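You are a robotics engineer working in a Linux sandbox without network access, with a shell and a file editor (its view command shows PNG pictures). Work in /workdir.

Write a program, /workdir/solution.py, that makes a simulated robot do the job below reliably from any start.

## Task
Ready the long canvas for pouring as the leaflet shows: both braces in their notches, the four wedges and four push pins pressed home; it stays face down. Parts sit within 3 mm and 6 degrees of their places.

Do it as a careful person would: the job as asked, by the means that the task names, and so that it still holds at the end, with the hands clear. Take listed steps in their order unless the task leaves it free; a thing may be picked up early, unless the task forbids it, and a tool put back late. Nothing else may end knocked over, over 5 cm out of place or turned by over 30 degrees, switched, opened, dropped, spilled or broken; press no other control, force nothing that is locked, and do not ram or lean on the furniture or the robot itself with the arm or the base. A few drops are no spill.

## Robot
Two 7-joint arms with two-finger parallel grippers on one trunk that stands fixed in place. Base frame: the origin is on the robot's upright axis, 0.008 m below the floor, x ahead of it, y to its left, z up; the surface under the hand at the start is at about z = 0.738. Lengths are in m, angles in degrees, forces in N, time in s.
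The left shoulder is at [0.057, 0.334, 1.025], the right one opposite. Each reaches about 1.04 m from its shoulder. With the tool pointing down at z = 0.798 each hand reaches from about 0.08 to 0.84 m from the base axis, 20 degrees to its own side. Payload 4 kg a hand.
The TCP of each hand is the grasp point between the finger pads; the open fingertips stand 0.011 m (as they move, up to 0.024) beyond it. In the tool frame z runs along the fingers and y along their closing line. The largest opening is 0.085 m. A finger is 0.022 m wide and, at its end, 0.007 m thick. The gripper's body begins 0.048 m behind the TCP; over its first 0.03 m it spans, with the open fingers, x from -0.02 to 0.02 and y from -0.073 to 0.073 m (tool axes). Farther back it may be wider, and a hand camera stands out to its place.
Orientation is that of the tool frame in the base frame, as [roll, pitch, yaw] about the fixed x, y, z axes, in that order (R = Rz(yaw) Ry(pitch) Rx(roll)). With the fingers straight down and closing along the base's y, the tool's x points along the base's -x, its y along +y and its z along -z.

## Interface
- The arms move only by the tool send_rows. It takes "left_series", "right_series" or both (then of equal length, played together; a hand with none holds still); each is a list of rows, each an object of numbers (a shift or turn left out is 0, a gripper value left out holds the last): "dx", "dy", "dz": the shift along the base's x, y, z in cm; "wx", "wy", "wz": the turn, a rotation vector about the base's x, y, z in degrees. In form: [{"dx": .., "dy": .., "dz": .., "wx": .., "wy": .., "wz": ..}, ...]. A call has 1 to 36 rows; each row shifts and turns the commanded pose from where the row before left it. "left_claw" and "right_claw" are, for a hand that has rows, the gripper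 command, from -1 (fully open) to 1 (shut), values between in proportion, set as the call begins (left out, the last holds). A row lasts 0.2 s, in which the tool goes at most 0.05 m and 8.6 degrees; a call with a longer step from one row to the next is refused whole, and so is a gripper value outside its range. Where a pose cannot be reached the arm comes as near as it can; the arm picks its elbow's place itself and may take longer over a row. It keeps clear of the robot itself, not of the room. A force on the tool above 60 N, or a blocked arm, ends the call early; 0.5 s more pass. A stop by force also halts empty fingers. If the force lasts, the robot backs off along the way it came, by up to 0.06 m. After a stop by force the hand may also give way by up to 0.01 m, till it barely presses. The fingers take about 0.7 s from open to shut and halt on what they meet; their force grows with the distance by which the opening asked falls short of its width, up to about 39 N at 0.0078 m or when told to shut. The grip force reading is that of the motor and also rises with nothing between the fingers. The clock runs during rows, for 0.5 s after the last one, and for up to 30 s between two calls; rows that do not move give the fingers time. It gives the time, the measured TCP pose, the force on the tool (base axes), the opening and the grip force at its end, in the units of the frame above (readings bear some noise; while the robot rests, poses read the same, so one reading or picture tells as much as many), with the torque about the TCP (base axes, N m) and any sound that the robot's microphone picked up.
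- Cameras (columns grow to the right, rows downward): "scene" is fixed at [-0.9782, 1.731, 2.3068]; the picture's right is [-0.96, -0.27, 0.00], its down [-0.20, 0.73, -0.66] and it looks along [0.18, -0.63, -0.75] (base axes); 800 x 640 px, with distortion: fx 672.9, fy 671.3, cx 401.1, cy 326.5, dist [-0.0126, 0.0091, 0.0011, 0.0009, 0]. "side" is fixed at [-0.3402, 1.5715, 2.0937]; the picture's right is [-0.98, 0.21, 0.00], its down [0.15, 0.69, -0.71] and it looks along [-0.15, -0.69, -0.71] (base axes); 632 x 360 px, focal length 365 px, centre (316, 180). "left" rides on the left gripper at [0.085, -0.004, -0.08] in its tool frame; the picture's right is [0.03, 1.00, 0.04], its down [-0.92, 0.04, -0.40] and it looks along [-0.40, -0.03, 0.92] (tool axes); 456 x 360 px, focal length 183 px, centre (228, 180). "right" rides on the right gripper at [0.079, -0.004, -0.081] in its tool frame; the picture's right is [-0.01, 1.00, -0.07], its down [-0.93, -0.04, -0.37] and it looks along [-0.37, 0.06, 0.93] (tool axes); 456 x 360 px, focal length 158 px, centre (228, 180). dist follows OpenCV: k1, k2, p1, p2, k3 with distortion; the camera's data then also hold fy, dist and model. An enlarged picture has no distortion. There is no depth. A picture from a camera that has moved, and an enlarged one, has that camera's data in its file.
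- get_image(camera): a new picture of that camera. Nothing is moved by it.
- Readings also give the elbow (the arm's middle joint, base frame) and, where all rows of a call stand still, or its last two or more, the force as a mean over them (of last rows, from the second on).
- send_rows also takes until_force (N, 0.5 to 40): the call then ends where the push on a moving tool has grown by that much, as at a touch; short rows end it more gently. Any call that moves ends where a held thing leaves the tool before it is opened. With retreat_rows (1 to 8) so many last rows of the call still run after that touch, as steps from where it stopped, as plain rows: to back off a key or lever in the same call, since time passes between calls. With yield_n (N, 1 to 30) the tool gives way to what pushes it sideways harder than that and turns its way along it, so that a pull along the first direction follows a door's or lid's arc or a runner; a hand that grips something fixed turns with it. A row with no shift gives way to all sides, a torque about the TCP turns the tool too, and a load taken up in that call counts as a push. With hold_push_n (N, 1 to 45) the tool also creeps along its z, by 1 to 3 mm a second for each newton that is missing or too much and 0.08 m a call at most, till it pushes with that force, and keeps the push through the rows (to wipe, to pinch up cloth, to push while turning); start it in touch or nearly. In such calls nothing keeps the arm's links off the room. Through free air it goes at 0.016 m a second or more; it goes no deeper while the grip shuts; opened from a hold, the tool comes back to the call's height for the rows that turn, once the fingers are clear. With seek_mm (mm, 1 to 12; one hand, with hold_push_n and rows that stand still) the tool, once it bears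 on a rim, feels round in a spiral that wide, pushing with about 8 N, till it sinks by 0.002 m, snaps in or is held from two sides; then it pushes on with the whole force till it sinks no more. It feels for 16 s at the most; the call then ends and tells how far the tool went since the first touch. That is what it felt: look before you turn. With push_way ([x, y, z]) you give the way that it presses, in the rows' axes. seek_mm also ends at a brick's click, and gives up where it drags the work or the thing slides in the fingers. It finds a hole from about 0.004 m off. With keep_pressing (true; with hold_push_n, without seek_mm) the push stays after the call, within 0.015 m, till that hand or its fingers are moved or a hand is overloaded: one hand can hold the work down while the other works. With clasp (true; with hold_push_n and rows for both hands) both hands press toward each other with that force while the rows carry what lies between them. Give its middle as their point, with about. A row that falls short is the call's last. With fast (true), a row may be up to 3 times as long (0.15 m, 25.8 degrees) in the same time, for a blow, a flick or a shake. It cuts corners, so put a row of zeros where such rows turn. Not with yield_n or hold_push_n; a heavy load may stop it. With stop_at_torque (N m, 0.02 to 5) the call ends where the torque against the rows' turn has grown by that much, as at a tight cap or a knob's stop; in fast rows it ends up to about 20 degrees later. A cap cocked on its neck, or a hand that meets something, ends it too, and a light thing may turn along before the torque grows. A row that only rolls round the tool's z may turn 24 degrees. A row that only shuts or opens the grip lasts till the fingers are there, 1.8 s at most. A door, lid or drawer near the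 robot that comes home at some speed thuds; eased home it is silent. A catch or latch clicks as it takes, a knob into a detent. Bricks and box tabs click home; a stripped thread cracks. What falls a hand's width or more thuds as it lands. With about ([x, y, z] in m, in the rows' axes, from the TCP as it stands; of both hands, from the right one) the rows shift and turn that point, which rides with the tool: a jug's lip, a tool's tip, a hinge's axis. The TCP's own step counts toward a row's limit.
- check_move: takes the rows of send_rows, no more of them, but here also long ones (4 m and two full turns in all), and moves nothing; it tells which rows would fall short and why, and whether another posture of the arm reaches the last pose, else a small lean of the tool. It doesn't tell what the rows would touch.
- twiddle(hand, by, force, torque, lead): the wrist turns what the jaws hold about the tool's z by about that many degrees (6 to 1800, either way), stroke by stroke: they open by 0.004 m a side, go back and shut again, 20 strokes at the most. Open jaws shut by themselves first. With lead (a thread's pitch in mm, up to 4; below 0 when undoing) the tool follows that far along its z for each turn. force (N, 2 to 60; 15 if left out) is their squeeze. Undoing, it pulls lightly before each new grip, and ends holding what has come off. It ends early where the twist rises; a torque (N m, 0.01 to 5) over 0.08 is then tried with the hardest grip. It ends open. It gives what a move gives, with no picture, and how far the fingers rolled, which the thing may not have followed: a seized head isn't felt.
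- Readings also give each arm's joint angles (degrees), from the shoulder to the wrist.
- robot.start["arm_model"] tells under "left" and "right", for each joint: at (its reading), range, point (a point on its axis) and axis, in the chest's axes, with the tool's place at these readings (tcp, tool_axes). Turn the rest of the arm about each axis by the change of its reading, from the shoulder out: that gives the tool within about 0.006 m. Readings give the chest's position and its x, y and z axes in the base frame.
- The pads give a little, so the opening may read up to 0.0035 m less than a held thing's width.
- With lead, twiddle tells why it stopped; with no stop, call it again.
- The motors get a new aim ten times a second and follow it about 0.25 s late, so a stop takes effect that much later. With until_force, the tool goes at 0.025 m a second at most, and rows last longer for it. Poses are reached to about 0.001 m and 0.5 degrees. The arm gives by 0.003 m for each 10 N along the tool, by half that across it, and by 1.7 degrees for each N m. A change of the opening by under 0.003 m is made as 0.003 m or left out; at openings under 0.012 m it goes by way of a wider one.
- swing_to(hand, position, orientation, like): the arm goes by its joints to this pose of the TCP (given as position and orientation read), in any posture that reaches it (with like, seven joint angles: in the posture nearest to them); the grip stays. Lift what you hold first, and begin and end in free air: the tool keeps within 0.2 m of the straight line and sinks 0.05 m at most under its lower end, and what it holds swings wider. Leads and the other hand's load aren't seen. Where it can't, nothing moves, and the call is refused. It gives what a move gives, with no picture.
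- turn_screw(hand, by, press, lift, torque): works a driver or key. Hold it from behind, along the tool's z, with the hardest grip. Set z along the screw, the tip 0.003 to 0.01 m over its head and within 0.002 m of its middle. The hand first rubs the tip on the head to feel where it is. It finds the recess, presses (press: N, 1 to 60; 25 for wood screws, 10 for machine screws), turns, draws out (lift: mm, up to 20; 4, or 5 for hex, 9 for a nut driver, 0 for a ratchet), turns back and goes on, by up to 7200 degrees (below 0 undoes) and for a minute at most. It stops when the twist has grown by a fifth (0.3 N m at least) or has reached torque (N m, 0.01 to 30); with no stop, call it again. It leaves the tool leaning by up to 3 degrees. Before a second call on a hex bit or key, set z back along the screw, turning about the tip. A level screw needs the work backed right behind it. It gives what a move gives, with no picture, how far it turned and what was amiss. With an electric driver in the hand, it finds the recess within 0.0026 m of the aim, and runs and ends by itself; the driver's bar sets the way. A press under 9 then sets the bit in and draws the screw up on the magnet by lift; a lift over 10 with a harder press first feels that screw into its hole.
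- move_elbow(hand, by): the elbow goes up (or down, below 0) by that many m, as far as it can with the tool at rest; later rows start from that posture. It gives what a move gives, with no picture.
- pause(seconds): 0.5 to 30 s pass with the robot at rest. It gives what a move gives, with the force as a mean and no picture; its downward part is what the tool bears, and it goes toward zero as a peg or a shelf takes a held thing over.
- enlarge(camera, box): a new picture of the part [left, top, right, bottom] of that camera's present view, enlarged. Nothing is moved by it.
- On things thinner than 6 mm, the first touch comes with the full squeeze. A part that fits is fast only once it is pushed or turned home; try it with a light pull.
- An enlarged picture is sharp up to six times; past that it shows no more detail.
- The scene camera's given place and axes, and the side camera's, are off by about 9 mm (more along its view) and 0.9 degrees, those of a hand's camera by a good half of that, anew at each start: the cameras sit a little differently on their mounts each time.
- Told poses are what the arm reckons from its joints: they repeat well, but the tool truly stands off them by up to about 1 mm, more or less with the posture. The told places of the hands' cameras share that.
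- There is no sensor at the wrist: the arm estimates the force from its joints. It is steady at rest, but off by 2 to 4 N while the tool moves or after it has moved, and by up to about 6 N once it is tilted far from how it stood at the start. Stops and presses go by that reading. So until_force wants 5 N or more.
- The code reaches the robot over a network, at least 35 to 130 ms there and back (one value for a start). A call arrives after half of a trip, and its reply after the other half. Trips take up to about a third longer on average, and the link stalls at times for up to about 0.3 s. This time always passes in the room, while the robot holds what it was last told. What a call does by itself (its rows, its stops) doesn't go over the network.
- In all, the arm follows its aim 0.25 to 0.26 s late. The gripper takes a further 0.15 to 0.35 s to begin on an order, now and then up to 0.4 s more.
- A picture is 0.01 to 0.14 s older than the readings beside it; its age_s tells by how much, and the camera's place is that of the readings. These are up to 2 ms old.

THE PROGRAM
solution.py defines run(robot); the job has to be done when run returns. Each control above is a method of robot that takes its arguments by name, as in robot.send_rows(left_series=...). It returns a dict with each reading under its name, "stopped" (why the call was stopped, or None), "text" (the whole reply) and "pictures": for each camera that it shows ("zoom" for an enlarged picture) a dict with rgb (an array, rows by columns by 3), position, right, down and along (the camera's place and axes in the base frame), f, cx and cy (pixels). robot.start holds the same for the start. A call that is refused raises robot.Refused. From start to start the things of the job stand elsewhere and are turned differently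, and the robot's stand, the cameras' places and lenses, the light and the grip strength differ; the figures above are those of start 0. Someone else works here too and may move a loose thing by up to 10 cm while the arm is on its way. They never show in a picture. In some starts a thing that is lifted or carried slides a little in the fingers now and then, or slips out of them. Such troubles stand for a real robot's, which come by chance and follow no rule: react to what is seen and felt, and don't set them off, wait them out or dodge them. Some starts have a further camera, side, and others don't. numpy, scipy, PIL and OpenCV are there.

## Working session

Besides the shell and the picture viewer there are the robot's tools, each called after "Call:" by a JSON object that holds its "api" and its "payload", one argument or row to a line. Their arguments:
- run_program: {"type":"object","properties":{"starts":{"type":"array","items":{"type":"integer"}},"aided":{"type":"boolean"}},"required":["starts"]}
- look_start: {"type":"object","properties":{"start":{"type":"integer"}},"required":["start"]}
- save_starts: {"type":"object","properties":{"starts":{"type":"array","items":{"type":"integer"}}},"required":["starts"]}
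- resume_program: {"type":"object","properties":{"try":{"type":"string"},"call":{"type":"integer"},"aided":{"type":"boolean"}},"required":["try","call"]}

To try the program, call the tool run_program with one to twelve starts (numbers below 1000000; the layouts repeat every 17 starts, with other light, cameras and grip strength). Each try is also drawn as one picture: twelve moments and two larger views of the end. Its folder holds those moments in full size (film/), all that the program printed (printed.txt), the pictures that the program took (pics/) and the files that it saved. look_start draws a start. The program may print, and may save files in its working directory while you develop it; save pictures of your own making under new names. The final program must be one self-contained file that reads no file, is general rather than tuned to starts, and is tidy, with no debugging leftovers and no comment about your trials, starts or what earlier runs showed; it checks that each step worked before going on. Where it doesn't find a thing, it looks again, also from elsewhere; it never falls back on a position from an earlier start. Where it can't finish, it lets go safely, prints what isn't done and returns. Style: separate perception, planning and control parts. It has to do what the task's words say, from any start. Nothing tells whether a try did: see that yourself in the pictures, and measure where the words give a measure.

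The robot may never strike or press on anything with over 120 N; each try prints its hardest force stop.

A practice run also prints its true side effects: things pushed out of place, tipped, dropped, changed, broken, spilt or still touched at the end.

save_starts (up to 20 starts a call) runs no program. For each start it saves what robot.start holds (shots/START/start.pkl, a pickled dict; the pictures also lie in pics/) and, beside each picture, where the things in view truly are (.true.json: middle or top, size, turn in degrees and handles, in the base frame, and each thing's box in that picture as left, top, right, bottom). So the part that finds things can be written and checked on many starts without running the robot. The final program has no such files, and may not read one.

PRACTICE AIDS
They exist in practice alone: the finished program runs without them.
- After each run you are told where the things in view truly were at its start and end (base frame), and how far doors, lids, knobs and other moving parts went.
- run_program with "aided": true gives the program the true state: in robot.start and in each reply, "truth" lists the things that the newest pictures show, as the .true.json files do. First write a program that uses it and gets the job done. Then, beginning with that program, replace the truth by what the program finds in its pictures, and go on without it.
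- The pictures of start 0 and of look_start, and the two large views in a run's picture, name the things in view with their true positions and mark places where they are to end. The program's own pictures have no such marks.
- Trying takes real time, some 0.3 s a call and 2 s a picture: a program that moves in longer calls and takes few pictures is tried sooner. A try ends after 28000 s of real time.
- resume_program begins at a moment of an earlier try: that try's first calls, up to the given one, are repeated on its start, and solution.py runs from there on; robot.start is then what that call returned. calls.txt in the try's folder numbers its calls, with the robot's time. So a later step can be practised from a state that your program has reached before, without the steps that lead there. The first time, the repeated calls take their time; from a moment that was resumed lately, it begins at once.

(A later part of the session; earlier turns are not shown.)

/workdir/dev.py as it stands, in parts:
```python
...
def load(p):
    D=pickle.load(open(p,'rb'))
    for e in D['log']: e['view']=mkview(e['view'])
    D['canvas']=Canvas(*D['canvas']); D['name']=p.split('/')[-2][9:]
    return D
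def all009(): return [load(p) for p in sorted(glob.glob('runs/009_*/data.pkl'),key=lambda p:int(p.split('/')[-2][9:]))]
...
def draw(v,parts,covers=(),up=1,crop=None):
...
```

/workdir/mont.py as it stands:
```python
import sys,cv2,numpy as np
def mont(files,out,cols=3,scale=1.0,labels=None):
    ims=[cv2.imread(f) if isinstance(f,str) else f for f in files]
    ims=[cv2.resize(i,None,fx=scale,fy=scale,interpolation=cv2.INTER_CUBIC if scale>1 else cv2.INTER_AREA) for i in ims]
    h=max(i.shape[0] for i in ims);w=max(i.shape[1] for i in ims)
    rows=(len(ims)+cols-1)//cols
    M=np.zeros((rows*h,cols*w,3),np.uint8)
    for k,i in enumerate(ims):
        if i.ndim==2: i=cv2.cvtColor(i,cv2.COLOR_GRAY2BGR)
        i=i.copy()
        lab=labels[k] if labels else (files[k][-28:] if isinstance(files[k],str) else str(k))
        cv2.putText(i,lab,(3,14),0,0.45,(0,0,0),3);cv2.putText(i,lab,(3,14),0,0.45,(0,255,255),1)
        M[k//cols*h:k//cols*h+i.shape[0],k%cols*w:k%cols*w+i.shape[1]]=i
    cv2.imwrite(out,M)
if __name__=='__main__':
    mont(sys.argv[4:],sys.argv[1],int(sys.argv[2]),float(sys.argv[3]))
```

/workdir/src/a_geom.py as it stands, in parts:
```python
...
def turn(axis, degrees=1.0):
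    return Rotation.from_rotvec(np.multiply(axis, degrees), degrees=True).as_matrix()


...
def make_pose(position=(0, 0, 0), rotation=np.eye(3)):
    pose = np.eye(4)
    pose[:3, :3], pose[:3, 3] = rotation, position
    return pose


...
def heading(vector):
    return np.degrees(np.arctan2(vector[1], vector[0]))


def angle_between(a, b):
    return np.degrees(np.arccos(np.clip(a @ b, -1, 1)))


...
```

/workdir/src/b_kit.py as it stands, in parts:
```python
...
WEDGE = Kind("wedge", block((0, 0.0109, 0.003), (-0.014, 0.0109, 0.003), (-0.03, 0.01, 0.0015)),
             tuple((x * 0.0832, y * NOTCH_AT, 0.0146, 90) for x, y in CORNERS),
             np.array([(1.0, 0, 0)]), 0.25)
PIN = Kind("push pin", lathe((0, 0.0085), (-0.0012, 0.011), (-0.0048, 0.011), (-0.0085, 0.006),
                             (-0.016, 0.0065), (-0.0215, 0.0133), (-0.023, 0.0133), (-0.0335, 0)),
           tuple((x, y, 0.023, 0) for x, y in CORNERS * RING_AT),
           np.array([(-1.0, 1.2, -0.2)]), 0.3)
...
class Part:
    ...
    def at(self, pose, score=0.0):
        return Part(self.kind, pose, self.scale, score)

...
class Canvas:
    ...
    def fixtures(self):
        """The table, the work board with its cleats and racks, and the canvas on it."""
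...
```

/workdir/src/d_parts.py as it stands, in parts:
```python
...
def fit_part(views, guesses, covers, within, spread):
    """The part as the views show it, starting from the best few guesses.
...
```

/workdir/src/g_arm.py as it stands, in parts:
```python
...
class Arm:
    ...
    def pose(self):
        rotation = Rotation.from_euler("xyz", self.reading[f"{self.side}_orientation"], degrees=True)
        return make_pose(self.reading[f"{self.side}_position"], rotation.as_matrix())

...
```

View /workdir/v/a.png

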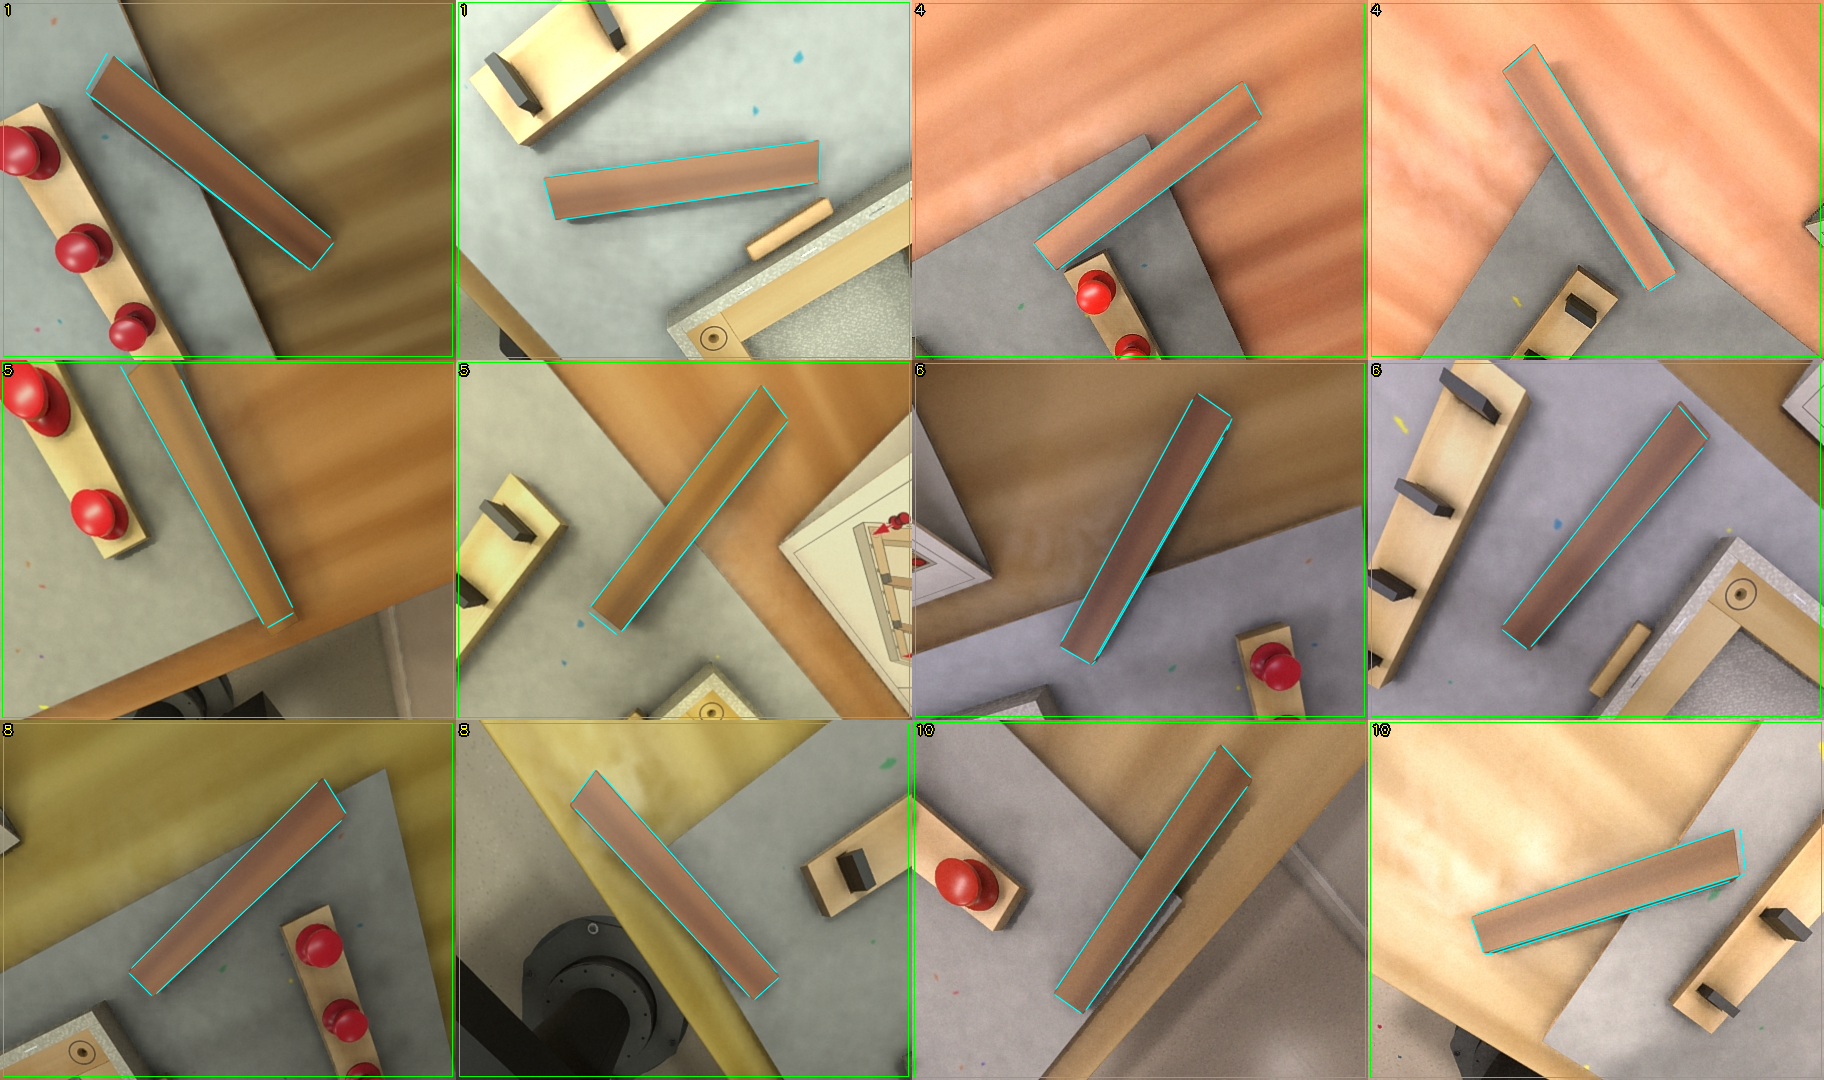

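```bash
cd /workdir && wc runs/007_start0/printed.txt && cut -c1-190 runs/007_start0/printed.txt | head -120; cat summ.py
```

```text
  151  3297 18270 runs/007_start0/printed.txt
go left [0.48 0.2  0.95]
  7.8 left [0.4795, 0.1996, 0.9504] [175.2, 33.8, 81.2] F [1.1, 1.1, 1.6] w 0.0853 0.0 q [-21  27 -22 104 -30  56 -63]  
  8.7 left [0.4795, 0.1981, 0.9484] [179.7, 35.2, 90.0] F [0.7, 0.4, 0.9] w 0.0853 0.0 q [-21  27 -20 104 -32  56 -68]  
go right [ 0.345 -0.165  0.861]
  11.7 right [0.3454, -0.165, 0.8608] [-179.8, 0.2, 93.1] F [1.6, 1.8, -0.5] w 0.0452 0.1 q [ 25  20  -6 123   4  38  60]  
  12.8 right [0.3457, -0.1652, 0.8609] [-179.8, 0.2, 93.2] F [1.6, 1.9, -0.3] w 0.0452 0.0 q [ 25  20  -6 123   4  38  60]  
  13.6 right [0.3457, -0.1652, 0.8609] [-179.8, 0.2, 93.2] F [1.6, 1.9, -0.3] w 0.0452 0.1 q [ 25  20  -6 123   4  38  60]  
  14.4 right [0.3466, -0.165, 0.8612] [-179.8, 0.2, 93.2] F [1.3, 2.0, -0.5] w 0.0452 0.0 q [ 25  20  -6 123   4  38  60]  
  15.3 right [0.3465, -0.165, 0.8612] [-179.8, 0.2, 93.2] F [1.4, 2.0, -0.5] w 0.0452 0.1 q [ 25  20  -6 123   4  38  60]  
  16.1 right [0.3465, -0.165, 0.8612] [-179.8, 0.2, 93.2] F [1.4, 2.0, -0.4] w 0.0452 0.1 q [ 25  20  -6 123   4  38  60]  
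  17.0 right [0.3465, -0.165, 0.8612] [-179.8, 0.2, 93.2] F [1.4, 1.9, -0.5] w 0.0452 0.1 q [ 25  20  -6 123   4  38  60]  
  17.8 right [0.3465, -0.165, 0.8612] [-179.8, 0.2, 93.2] F [1.4, 2.0, -0.4] w 0.0452 0.1 q [ 25  20  -6 123   4  38  60]  
  18.6 right [0.3465, -0.165, 0.8612] [-179.8, 0.2, 93.2] F [1.4, 2.0, -0.4] w 0.0452 0.1 q [ 25  20  -6 123   4  38  60]  
  19.5 right [0.3457, -0.1652, 0.861] [-179.8, 0.2, 93.2] F [1.6, 1.7, -0.3] w 0.0452 0.0 q [ 25  20  -6 123   4  38  60]  
  20.3 right [0.3458, -0.1652, 0.861] [-179.8, 0.2, 93.2] F [1.5, 1.7, -0.3] w 0.0452 0.0 q [ 25  20  -6 123   4  38  60]  
  21.1 right [0.3457, -0.1652, 0.861] [-179.8, 0.2, 93.2] F [1.5, 1.7, -0.3] w 0.0452 0.0 q [ 25  20  -6 123   4  38  60]  
  22.0 right [0.3458, -0.1652, 0.861] [-179.8, 0.2, 93.2] F [1.5, 1.7, -0.2] w 0.0452 0.1 q [ 25  20  -6 123   4  38  60]  
  22.8 right [0.346, -0.1663, 0.8608] [-179.8, 0.2, 93.2] F [1.2, 2.0, -0.4] w 0.0452 0.0 q [ 25  20  -6 123   4  38  60]  
  24.0 right [0.3438, -0.1652, 0.7804] [179.7, 0.1, 92.7] F [2.0, 0.1, -0.5] w 0.0452 0.0 q [ 27  31  -4 128   6  20  56]  
   err [-1.2 -0.2  0.4]
  25.1 right [0.3458, -0.1648, 0.7794] [-179.8, -0.3, 93.2] F [1.9, 0.3, -0.2] w 0.0452 0.0 q [ 26  32  -5 128   6  21  57]  
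   err [ 0.8  0.2 -0.6]
  26.1 right [0.3453, -0.1648, 0.7806] [-179.9, 0.2, 92.7] F [1.8, 0.6, -0.1] w 0.0452 0.0 q [ 27  32  -4 128   6  21  56]  
   err [0.3 0.2 0.6]
  27.6 right [0.3452, -0.1649, 0.7806] [-179.9, 0.2, 92.7] F [1.9, 0.7, -0.1] w 0.0235 38.0 q [ 27  32  -4 128   6  21  56]  
go right [ 0.345 -0.165  0.861]
  28.8 right [0.3447, -0.1651, 0.8611] [179.8, 0.1, 93.1] F [0.5, 0.7, 0.0] w 0.0235 38.0 q [ 26  20  -5 124   3  37  60]  
go right [ 0.5023 -0.1308  0.8755]
  32.0 right [0.5019, -0.1298, 0.8751] [-179.9, -0.2, 8.4] F [1.2, 0.7, -1.3] w 0.0235 39.0 q [ 36  34  18  94 -12  54  -5]  
  33.2 right [0.5023, -0.1309, 0.8152] [-179.9, -0.2, 8.0] F [0.3, 0.8, -0.8] w 0.0235 38.9 q [ 34  40  16  97 -14  45  -4]  
   err [ 0.0174 -0.146  -0.3   ]
go right [ 0.5023 -0.1308  0.7905]
  36.0 right [0.5022, -0.1312, 0.7943] [180.0, 0.1, 8.0] F [-0.4, 0.1, 6.9] w 0.0235 38.7 q [ 34  42  15  98 -15  42  -3] {'until_force': 10} 
  37.0 right [0.5026, -0.131, 0.7943] [-180.0, 0.0, 7.6] F [-0.9, 0.1, 4.9] w 0.0235 38.4 q [ 34  42  15  98 -15  42  -3]  
  38.8 right [0.5026, -0.131, 0.7943] [-180.0, 0.0, 7.6] F [0.7, 0.7, -0.1] w 0.0405 0.1 q [ 34  42  15  98 -15  42  -3]  
go right [ 0.5023 -0.1308  0.8455]
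  39.8 right [0.5018, -0.1308, 0.8423] [-180.0, 0.1, 8.1] F [1.5, 0.3, -0.2] w 0.0405 0.1 q [ 35  37  16  96 -13  49  -5]  
go right [ 0.3439 -0.1531  0.8455]
  41.5 right [0.3431, -0.1536, 0.8457] [-180.0, -0.1, 8.1] F [2.3, 0.9, -0.3] w 0.0405 0.1 q [ 44  22  16 124 -11  35 -12]  
go right [0.375 0.137 0.858]
  44.8 right [0.3766, 0.1372, 0.857] [179.6, 0.2, 98.0] F [0.8, 1.1, -0.4] w 0.0204 0.0 q [52 45 -8 76  7 60 37]  
  46.2 right [0.3746, 0.1373, 0.8025] [-179.8, -0.1, 98.0] F [1.2, -0.1, -0.1] w 0.0204 0.0 q [52 49 -8 79  7 53 37]  
   err [-0.4  0.3  0.5]
  47.2 right [0.3751, 0.1362, 0.8023] [-179.8, -0.1, 98.0] F [0.6, 0.2, 0.5] w 0.0204 0.1 q [52 49 -8 79  7 52 37]  
   err [ 0.1 -0.8  0.3]
  48.3 right [0.3744, 0.1373, 0.8022] [-179.8, -0.1, 98.0] F [0.8, -0.2, 0.5] w 0.0204 0.1 q [52 49 -8 79  7 53 37]  
   err [-0.6  0.3  0.2]
  49.9 right [0.375, 0.138, 0.8024] [179.8, 0.2, 97.9] F [1.1, -0.2, 0.3] w 0.0061 37.0 q [52 49 -7 79  7 53 37]  
go right [0.375 0.137 0.818]
  51.4 right [0.3749, 0.1365, 0.818] [179.8, 0.2, 97.9] F [0.9, 0.4, 0.0] w 0.0061 37.0 q [52 48 -8 78  7 54 37]  
go right [0.375 0.137 0.888]
  52.6 right [0.375, 0.1369, 0.888] [-179.8, -0.2, 98.3] F [0.6, -0.4, 0.3] w 0.0061 37.3 q [52 42 -7 74  5 64 39]  
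go right [0.48 0.   0.95]
  56.2 right [0.4797, -0.0006, 0.9493] [-179.9, 0.0, 0.1] F [1.8, 0.5, 0.0] w 0.0061 36.9 q [ 47  35  16  77 -10  70 -30]  
  57.3 right [0.4792, -0.0007, 0.9486] [180.0, 0.0, 0.2] F [1.9, 0.5, -0.1] w 0.0061 37.8 q [ 47  35  16  77 -10  70 -30]  
go right [0.48 0.   0.95]
  60.6 right [0.4807, 0.0012, 0.9506] [-179.8, 0.0, -90.0] F [1.4, 0.5, 0.1] w 0.0061 37.6 q [  59   38   39   77  -24   73 -110]  
  61.7 right [0.4807, 0.001, 0.9507] [-179.9, 0.0, -89.9] F [1.4, 0.4, 0.1] w 0.0061 37.5 q [  59   38   39   77  -24   73 -110]  
go right [ 0.4201 -0.1423  0.8575]
  67.7 right [0.4214, -0.1427, 0.8565] [179.8, -0.3, 98.0] F [0.3, 1.3, 0.9] w 0.0061 37.3 q [ 20  28  -9 110   6  42  65]  
  68.8 right [0.42, -0.142, 0.8315] [-179.7, 0.3, 97.9] F [0.7, 0.4, 0.4] w 0.0061 37.0 q [ 21  31  -8 111   7  39  63]  
   err [-0.0964  0.3484  0.    ]
go right [ 0.4201 -0.1423  0.8095]
  72.3 right [0.4205, -0.1418, 0.8129] [179.9, -0.2, 97.8] F [1.2, 0.7, 2.2] w 0.0061 37.0 q [ 21  33  -8 112   8  35  63] {'until_force': 6} ["stopped in row 12 (right hand): the force on t
  73.3 right [0.4206, -0.1417, 0.8129] [179.9, -0.2, 97.8] F [1.3, 0.7, 2.1] w 0.0061 37.3 q [ 21  33  -8 112   8  35  63]  
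  74.6 right [0.4206, -0.1416, 0.8128] [179.8, -0.2, 97.8] F [0.5, 0.3, 5.9] w 0.0061 36.9 q [ 21  33  -8 112   8  35  63]  
  75.8 right [0.4207, -0.1416, 0.8127] [179.8, -0.2, 97.8] F [-0.1, 0.1, 8.2] w 0.0061 37.5 q [ 21  33  -8 112   8  35  63]  
  77.0 right [0.4205, -0.1415, 0.8127] [179.7, -0.2, 97.8] F [0.7, 0.2, 9.9] w 0.0061 37.6 q [ 21  33  -8 113   8  35  63]  
  78.3 right [0.4202, -0.1416, 0.8116] [179.8, -0.1, 97.8] F [-0.9, -0.1, 12.6] w 0.0061 37.0 q [ 22  33  -8 112   8  35  63]  ['heard: snap']
  79.5 right [0.4202, -0.1416, 0.8116] [179.8, -0.1, 97.8] F [-1.4, -0.5, 14.8] w 0.0061 37.6 q [ 22  33  -8 112   8  35  63]  
  80.7 right [0.4202, -0.1415, 0.8116] [179.8, 0.0, 97.8] F [-2.4, -1.1, 19.2] w 0.0061 36.9 q [ 22  33  -8 112   8  35  63]  
  82.0 right [0.4203, -0.1415, 0.8116] [179.7, 0.0, 97.8] F [-2.9, -1.3, 21.4] w 0.0061 37.2 q [ 22  33  -8 112   8  35  63]  
  83.2 right [0.4203, -0.1415, 0.8115] [179.7, -0.1, 97.8] F [-3.8, -1.9, 25.8] w 0.0061 37.3 q [ 22  33  -8 112   8  35  63]  
  84.5 right [0.4204, -0.1414, 0.8115] [179.7, -0.1, 97.8] F [-4.3, -2.2, 28.0] w 0.0061 37.6 q [ 22  33  -8 112   8  35  63]  
  85.7 right [0.4205, -0.1414, 0.8115] [179.7, -0.1, 97.9] F [-5.3, -2.9, 32.2] w 0.0061 37.6 q [ 22  33  -8 112   8  35  63]  
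  87.1 right [0.4205, -0.1414, 0.8114] [179.5, 0.0, 97.9] F [-4.4, -2.7, 33.9] w 0.0061 37.1 q [ 22  33  -8 113   8  34  63]  
  88.3 right [0.4206, -0.1413, 0.8113] [179.5, 0.0, 97.8] F [-5.3, -3.3, 38.2] w 0.0061 37.4 q [ 22  33  -8 113   8  34  63]  
  90.2 right [0.421, -0.1415, 0.8113] [179.5, 0.2, 97.9] F [1.8, 0.9, 0.8] w 0.0201 0.1 q [ 22  33  -8 113   8  35  62]  
go right [ 0.4201 -0.1423  0.8375]
  91.0 right [0.4189, -0.1426, 0.821] [-179.9, -0.2, 97.9] F [2.0, 1.0, -0.1] w 0.0201 0.0 q [ 21  32  -9 112   8  36  63]  
  92.4 right [0.4192, -0.1424, 0.8214] [-179.5, -0.2, 97.9] F [1.3, 0.4, 1.8] w 0.0 31.7 q [ 21  32  -9 112   8  37  64]  
go right [ 0.4201 -0.1423  0.8175]
  93.8 right [0.4185, -0.1427, 0.8214] [-179.9, -0.2, 97.9] F [0.9, 0.1, 0.7] w 0.0 30.6 q [ 21  32  -9 112   8  37  63] {'until_force': 6} ["stopped in row 3 (right hand): the force on the 
  96.0 right [0.4187, -0.1426, 0.8211] [179.9, -0.2, 97.9] F [-2.2, -1.6, 15.0] w 0.0 28.9 q [ 21  32  -9 112   8  36  63] {'hold_push_n': 15} 
  98.3 right [0.4188, -0.1425, 0.8209] [179.7, -0.1, 97.9] F [-5.4, -3.5, 28.7] w 0.0 28.8 q [ 21  32  -9 112   8  36  63] {'hold_push_n': 30} 
  100.5 right [0.419, -0.1423, 0.8208] [179.6, -0.1, 97.9] F [-8.8, -5.6, 43.9] w 0.0 29.2 q [ 21  32  -9 112   8  36  63] {'hold_push_n': 45} 
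[{'name': 'canvas brace', 'centre': [0.504, -0.131, 0.775], 'size': [0.024, 0.16, 0.016], 'yaw': 98.0, 'tilt': 0, 'foot_top_z': [0.767, 0.783]}, {'name': 'canvas brace', 'centre': [0.608, -0
go right [ 0.4201 -0.1423  0.8775]
  101.5 right [0.4206, -0.1427, 0.8578] [-179.6, -0.1, 98.4] F [1.7, 1.6, -0.7] w 0.0 31.9 q [ 19  28 -11 109   7  43  64]  
go right [ 0.473 -0.557  0.862]
  105.7 right [0.4717, -0.5568, 0.8615] [-179.9, 0.1, 8.0] F [0.7, 1.7, 0.1] w 0.0401 0.0 q [-19  34  16  98 -11  50  47]  
  107.8 right [0.4733, -0.5575, 0.8059] [-179.9, 0.0, 8.0] F [2.4, 1.7, 0.0] w 0.0401 0.0 q [-20  39  14 100 -13  42  48]  
   err [ 0.3 -0.5 -0.1]
  108.8 right [0.4733, -0.5573, 0.8057] [-179.9, 0.1, 8.0] F [2.4, 1.7, 0.0] w 0.0401 0.0 q [-20  39  14 100 -13  42  48]  
   err [ 0.3 -0.3 -0.3]
  109.9 right [0.4734, -0.5563, 0.8059] [179.5, 0.0, 8.0] F [2.3, 1.7, 0.2] w 0.0401 0.0 q [-20  39  14 101 -13  42  48]  
   err [ 0.4  0.7 -0.1]
  111.1 right [0.4734, -0.5562, 0.8059] [179.6, 0.0, 8.0] F [2.4, 1.7, 0.3] w 0.0221 38.5 q [-20  39  14 101 -13  42  48]  
go right [ 0.473 -0.557  0.822]
  112.9 right [0.4729, -0.5576, 0.8225] [-180.0, 0.0, 8.0] F [1.0, 0.8, -1.2] w 0.0221 38.9 q [-20  38  14 100 -12  44  48]  
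go right [ 0.473 -0.557  0.892]
  114.7 right [0.4725, -0.5573, 0.8911] [-180.0, 0.0, 8.0] F [0.6, 1.0, -0.1] w 0.0221 38.7 q [-19  31  15  95 -10  55  46]  
go right [0.48 0.   0.95]
  118.1 right [0.4796, 0.001, 0.9495] [180.0, -0.2, 0.3] F [1.7, 0.9, -0.4] w 0.0221 39.2 q [ 45  35  12  76  -7  69 -32]  
  119.2 right [0.4798, 0.0008, 0.9497] [-179.7, -0.1, 0.2] F [1.6, 1.0, 0.1] w 0.0221 38.7 q [ 45  35  12  76  -8  69 -32]  
go right [0.48 0.   0.95]
  122.5 right [0.4798, -0.0006, 0.9497] [180.0, -0.1, -90.1] F [1.7, 1.7, 0.1] w 0.0221 38.7 q [  57   37   33   77  -20   72 -112]  
  123.6 right [0.4799, -0.0006, 0.9497] [-180.0, -0.1, -89.9] F [1.8, 1.7, 0.1] w 0.0221 38.9 q [  57   37   33   77  -20   72 -112]  
go right [ 0.4593 -0.3831  0.8665]
  127.9 right [0.4595, -0.3827, 0.8677] [179.7, 0.1, 7.6] F [1.4, 1.6, -0.3] w 0.0221 38.7 q [  1  26  11 110  -7  44  22]  
  128.9 right [0.4594, -0.3829, 0.8363] [-179.8, 0.1, 8.1] F [1.9, 1.2, 0.1] w 0.0221 39.5 q [ -1  30  10 112  -8  39  24]  
   err [ 0.0838  0.2306 -0.2   ]
go right [ 0.4593 -0.3831  0.8165]
  131.1 right [0.4594, -0.3826, 0.8275] [-179.8, 0.1, 8.1] F [2.4, 1.1, -0.5] w 0.0221 38.9 q [ -1  30  10 113  -8  38  24] {'until_force': 6} ["stopped in row 7 (right hand): the force on t
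  132.2 right [0.4594, -0.3826, 0.8275] [-179.8, 0.1, 8.1] F [2.2, 1.1, -1.1] w 0.0221 38.7 q [ -1  30  10 112  -8  38  24]  
  133.4 right [0.4594, -0.3826, 0.8275] [-179.8, 0.1, 8.1] F [1.5, 1.1, 2.3] w 0.0221 39.1 q [ -1  30  10 112  -8  38  24]  
  134.7 right [0.4595, -0.3826, 0.8275] [-179.8, 0.1, 8.1] F [0.5, 1.2, 6.5] w 0.0221 38.5 q [ -1  31  10 112  -8  38  24]  
  135.9 right [0.4596, -0.3826, 0.8272] [-179.8, 0.1, 8.1] F [0.2, 1.2, 8.1] w 0.0221 38.9 q [ -1  31  10 112  -8  38  24]  
  137.2 right [0.4598, -0.3829, 0.8258] [-179.8, 0.1, 8.1] F [0.1, 1.4, 8.4] w 0.0221 38.4 q [ -1  31  10 112  -8  38  24]  
  138.4 right [0.4599, -0.3829, 0.8256] [-179.8, 0.1, 8.1] F [-0.3, 1.5, 10.4] w 0.0221 38.7 q [ -1  31  10 112  -8  38  24]  
import json,pickle,glob,sys,os,numpy as np
def truth(i):
    th={}
    for f in glob.glob(f'shots/{i}/pics/*.true.json'):
        for t in json.load(open(f))['things']:
            th[(t['name'],tuple(t['centre']))]=t
    return [th[k] for k in sorted(th)]
if __name__=='__main__':
  for i in sorted(map(int,os.listdir('shots')),key=lambda i:(i%17,i)):
    if i%17 not in (0,1,4,10,13,14,15,5): continue
    s=pickle.load(open(f'shots/{i}/start.pkl','rb'))
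    print(i,i%17,s['right_position'],'side' in s['pictures'],s['pictures']['scene']['position'].round(1),*[(t['name'][-6:],t['centre'],t['yaw'],t['tilt'],max(t['size'])) for t in truth(i) if t['name'] in('canvas brace','long blank canvas','canvas leaflet')])
```

```bash
cd /workdir && cut -c1-170 runs/007_start0/printed.txt | sed -n 120,140p; ls runs/009_start1 runs/009_start1/pics | head -24; head -8 runs/009_start1/calls.txt | cut -c1-150; du -sh runs/009_start1/*; df -h /workdir | tail -1; python3 -c "
from dev import *
D=load('runs/009_start1/data.pkl')
v=D['log'][0]['view']
for f in sorted(glob.glob('runs/009_start1/pics/*.png'))[:8]:
    i=cv2.imread(f)[...,::-1]; print(f,i.shape, i.shape==v.rgb.shape and abs(i.astype(int)-v.rgb).max())
"
```

```text
  138.4 right [0.4599, -0.3829, 0.8256] [-179.8, 0.1, 8.1] F [-0.3, 1.5, 10.4] w 0.0221 38.7 q [ -1  31  10 112  -8  38  24]  
  139.7 right [0.4598, -0.3828, 0.8251] [-179.8, 0.1, 8.1] F [-1.3, 1.5, 14.2] w 0.0221 38.8 q [ -1  31  10 112  -8  37  24]  
  140.9 right [0.4598, -0.3828, 0.8247] [-179.8, -0.1, 8.1] F [-0.9, 1.4, 15.4] w 0.0221 38.5 q [ -1  31  10 113  -8  37  24]  
  142.1 right [0.4601, -0.3829, 0.8243] [-179.8, -0.3, 8.1] F [-0.2, 1.9, 17.9] w 0.0221 38.9 q [ -1  31   9 113  -8  37  24]  
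  143.4 right [0.4603, -0.3829, 0.824] [-179.8, -0.3, 8.1] F [-0.9, 1.9, 20.3] w 0.0221 38.7 q [ -1  31   9 113  -8  37  24]  
  144.6 right [0.4608, -0.3827, 0.8236] [-179.8, -0.4, 8.1] F [-0.8, 2.3, 22.0] w 0.0221 39.1 q [ -1  31   9 113  -8  37  24]  
  145.8 right [0.4617, -0.3828, 0.8235] [-179.8, -0.5, 8.1] F [-0.5, 2.7, 23.7] w 0.0221 39.1 q [ -1  31   9 113  -9  36  24]  
  147.1 right [0.4625, -0.3826, 0.8202] [-179.9, -0.7, 8.1] F [1.1, 1.3, 19.8] w 0.0221 39.0 q [ -1  31   9 113  -9  36  24]  ['heard: snap']
  149.1 right [0.463, -0.3822, 0.8202] [-179.9, -0.7, 8.0] F [1.2, 1.4, -0.2] w 0.0405 0.1 q [ -1  31   9 113  -9  36  24]  
go right [ 0.4593 -0.3831  0.8465]
  150.0 right [0.4553, -0.3844, 0.8364] [-180.0, 0.5, 8.0] F [0.9, 0.5, -0.6] w 0.0405 0.1 q [ -1  29  10 112  -8  39  23]  
  151.5 right [0.4553, -0.3841, 0.8361] [-180.0, 0.5, 8.0] F [1.2, 0.2, -0.7] w 0.0 28.6 q [ -1  29  10 112  -8  39  23]  
go right [ 0.4593 -0.3831  0.8265]
  153.3 right [0.4579, -0.3832, 0.8309] [-180.0, 0.4, 8.1] F [0.3, 0.2, 0.7] w 0.0 28.2 q [ -1  30  10 112  -8  38  23] {'until_force': 6} ["stopped in row 6 (right hand)
  155.6 right [0.4574, -0.3836, 0.8306] [-180.0, 0.4, 8.0] F [-3.7, -0.1, 14.9] w 0.0 28.6 q [ -1  30  10 112  -8  38  23] {'hold_push_n': 15} 
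  157.8 right [0.4569, -0.3838, 0.8292] [-180.0, 0.2, 8.0] F [-8.7, 0.3, 31.0] w 0.0 29.3 q [ -1  30  10 113  -8  38  24] {'hold_push_n': 30} 
  160.0 right [0.457, -0.3837, 0.829] [179.8, 0.0, 8.0] F [-12.3, -0.7, 46.0] w 0.0 29.6 q [ -1  30  10 113  -8  38  23] {'hold_push_n': 45} 
go right [ 0.4593 -0.3831  0.8865]
  161.3 right [0.4605, -0.3821, 0.8662] [-179.8, 0.3, 8.0] F [0.9, 1.0, -1.0] w 0.0 28.7 q [  0  26  10 110  -7  45  22]  
go right [ 0.4324 -0.208   0.8635]
  163.0 right [0.4317, -0.2086, 0.8627] [179.6, -0.1, 8.0] F [1.3, -0.9, 0.1] w 0.0 27.8 q [ 25  25   9 113  -5  42  -5]  
runs/009_start1:
calls.txt
data.pkl
film
film.png
pics
printed.txt
solution.py

runs/009_start1/pics:
000_left.json
000_left.png
000_right.json
000_right.png
000_scene.json
000_scene.png
000_side.json
000_side.png
001_left.json
001_left.png
002_right.json
002_right.png
007_right.json
007_right.png
1 0.1 s get_image
2 0.2 s get_image
3 6.2 s send_rows
4 12.3 s send_rows
5 12.4 s get_image
6 14.8 s enlarge
7 15.0 s enlarge
8 15.1 s enlarge
4.0K	runs/009_start1/calls.txt
14M	runs/009_start1/data.pkl
3.0M	runs/009_start1/film
1.2M	runs/009_start1/film.png
8.6M	runs/009_start1/pics
4.0K	runs/009_start1/printed.txt
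24K	runs/009_start1/solution.py
/dev/vda        252G  2.0G   80G   3% /
runs/009_start1/pics/000_left.png (360, 456, 3) 248
runs/009_start1/pics/000_right.png (360, 456, 3) 236
runs/009_start1/pics/000_scene.png (640, 800, 3) False
runs/009_start1/pics/000_side.png (360, 632, 3) False
runs/009_start1/pics/001_left.png (360, 456, 3) 255
runs/009_start1/pics/002_right.png (360, 456, 3) 248
runs/009_start1/pics/007_right.png (360, 456, 3) 0
runs/009_start1/pics/008_zoom.png (360, 456, 3) 214
```

```bash
cd /workdir && cat > t4.py <<'EOF'
from dev import *
ims=[];labs=[]
for D in all009():
    cv=D['canvas']
    E=[e for e in D['log'] if e['tag']=='small']
    for a,b in zip(E[::2],E[1::2]):
        t=a['truth']; kind=WEDGE if 'wedge' in t['name'] else PIN; t0=time.time()
        mid=np.array(t['centre'])+np.random.uniform(-.004,.004,3)+(.005*Z if kind is PIN else 0)
        p0=Part(kind,np.eye(4),cv.scale)
        rots=[turn(Z,y) for y in (range(0,180,15) if kind is WEDGE else [0])]+[turn(Z,y)@turn(X,90) for y in range(0,360,15)]+([turn(X,180)] if kind is PIN else [])
        G=[p0.at(make_pose(mid-r@p0.middle,r)) for r in rots]
        V=[a['view'],b['view']]
        p=fit_part(V,G,cv.fixtures(),[.006*X,.006*Y,.009*Z],(3,3,3,5,5,10))
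        top=np.r_[t['centre'][:2],t['foot_top_z'][1]]
        print(D['name'],kind.name,'%.2f'%p.score,((p.pose[:3,3]-top)*1000).round(1),'yaw %.1f'%((heading(p.pose[:,0])-t['yaw']+90)%180-90) if kind is WEDGE else '','tilt %.1f/%d'%(angle_between(Z,p.pose[:3,2]),t['tilt']),'%.1f'%(time.time()-t0))
        for v in V: ims.append(draw(v,[p],cv.fixtures())[60:300,100:356]);labs.append(D['name'])
mont(ims[:32],'v/a.png',8,.9,labs[:32])
EOF
python3 t4.py
```

```text
1 push pin 0.97 [ 0.4 -0.7  0.8]  tilt 0.5/0 0.2
1 push pin 0.98 [ 0.2 -0.9  0.9]  tilt 0.2/0 0.2
1 wedge 0.88 [ 1.1 -0.  -0.5] yaw 0.8 tilt 1.9/0 0.3
1 wedge 0.84 [ 1.  -0.2 -0.3] yaw 0.1 tilt 2.2/0 0.3
4 push pin 0.99 [-0.4  0.5 -0.2]  tilt 0.0/0 0.3
4 push pin 0.99 [-0.3  0.9 -0.3]  tilt 0.3/0 0.2
4 wedge 0.89 [-0.6 -0.6 -1. ] yaw -0.1 tilt 2.9/0 0.3
4 wedge 0.84 [-0.1 -0.2  0.1] yaw -0.1 tilt 2.2/0 0.3
5 push pin 0.90 [-0.6 -0.5  0.4]  tilt 0.2/0 0.2
5 push pin 0.95 [-0.7 -0.5  0.4]  tilt 0.1/0 0.2
5 wedge 0.77 [-0.6  0.2 -1.3] yaw 0.4 tilt 0.4/0 0.2
5 wedge 0.85 [-0.6 -0.1 -1. ] yaw 0.3 tilt 1.5/0 0.2
6 push pin 0.99 [-0.1  1.3  0.1]  tilt 0.3/0 0.2
6 push pin 0.99 [ 0.7  0.1 -0.5]  tilt 0.2/0 0.3
6 wedge 0.81 [-0.3  1.  -0.5] yaw 1.5 tilt 4.1/0 0.3
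6 wedge 0.80 [-0.2  0.8 -0.7] yaw 0.5 tilt 2.4/0 0.2
8 push pin 0.99 [ 0.9 -0.8 -1.4]  tilt 0.3/0 0.2
8 push pin 0.99 [ 1.6 -1.2 -1. ]  tilt 0.5/0 0.2
8 wedge 0.76 [ 0.9  0.9 -1.4] yaw -0.5 tilt 2.6/0 0.2
8 wedge 0.72 [-0.1  1.8 -1.3] yaw -0.1 tilt 0.8/0 0.3
10 push pin 0.97 [ 0.2 -0.3  0.2]  tilt 0.2/0 0.2
10 push pin 0.98 [-0.6 -0.4 -0.5]  tilt 0.1/0 0.2
10 wedge 0.79 [ 0.8  0.4 -0.2] yaw -0.5 tilt 3.3/0 0.2
10 wedge 0.86 [0.  0.3 0.3] yaw -0.1 tilt 2.9/0 0.2
12 push pin 0.95 [-1.6 -1.5  2.2]  tilt 0.6/0 0.2
12 push pin 0.96 [-1.4 -0.9  1.9]  tilt 0.3/0 0.2
12 wedge 0.81 [ 0.8 -1.3  0.7] yaw 1.2 tilt 1.8/0 0.3
12 wedge 0.66 [ 1.5 -2.5 -0.8] yaw 1.8 tilt 5.6/0 0.2
13 push pin 0.97 [-0.5 -1.4 -0.9]  tilt 0.2/0 0.2
13 push pin 0.96 [ 0.2  0.2 -2.7]  tilt 4.6/5 0.2
13 wedge 0.90 [ 0.5 -1.  -2.8] yaw 0.1 tilt 2.4/0 0.2
13 wedge 0.87 [ 0.9 -0.4 -2.4] yaw 0.2 tilt 1.2/0 0.2
14 push pin 0.95 [-1.   0.1  1. ]  tilt 0.3/0 0.2
14 push pin 0.95 [-0.3  0.3  0.6]  tilt 0.3/0 0.2
14 wedge 0.79 [-0.2 -0.3  0.5] yaw 0.0 tilt 0.8/0 0.2
14 wedge 0.59 [-0.1  2.4 -6.3] yaw -0.4 tilt 2.6/0 0.2
15 push pin 0.96 [-1.2  0.3  1. ]  tilt 0.2/0 0.2
15 push pin 0.97 [-1.7  0.9  0.5]  tilt 0.1/0 0.2
15 wedge 0.86 [-1.  -0.9  0.7] yaw 0.3 tilt 1.2/0 0.2
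15 wedge 0.93 [-1.6 -1.   0. ] yaw 0.3 tilt 1.1/0 0.2
17 push pin 0.98 [ 0.9 -0.1  0. ]  tilt 0.1/0 0.2
17 push pin 0.97 [0.3 0.4 1. ]  tilt 0.1/0 0.2
17 wedge 0.90 [-0.1  0.1  0.2] yaw 0.1 tilt 0.5/0 0.2
17 wedge 0.87 [0.1 0.3 0.7] yaw 0.5 tilt 0.2/0 0.2
21 push pin 0.95 [-0.5 -1.6  0.1]  tilt 0.1/0 0.2
21 push pin 0.89 [-0.3 -1.1  0.1]  tilt 0.6/0 0.2
21 wedge 0.88 [ 1.2 -1.5 -0.5] yaw -0.8 tilt 2.8/0 0.2
21 wedge 0.73 [ 1.6 -0.9 -0.3] yaw -0.1 tilt 1.3/0 0.2
```

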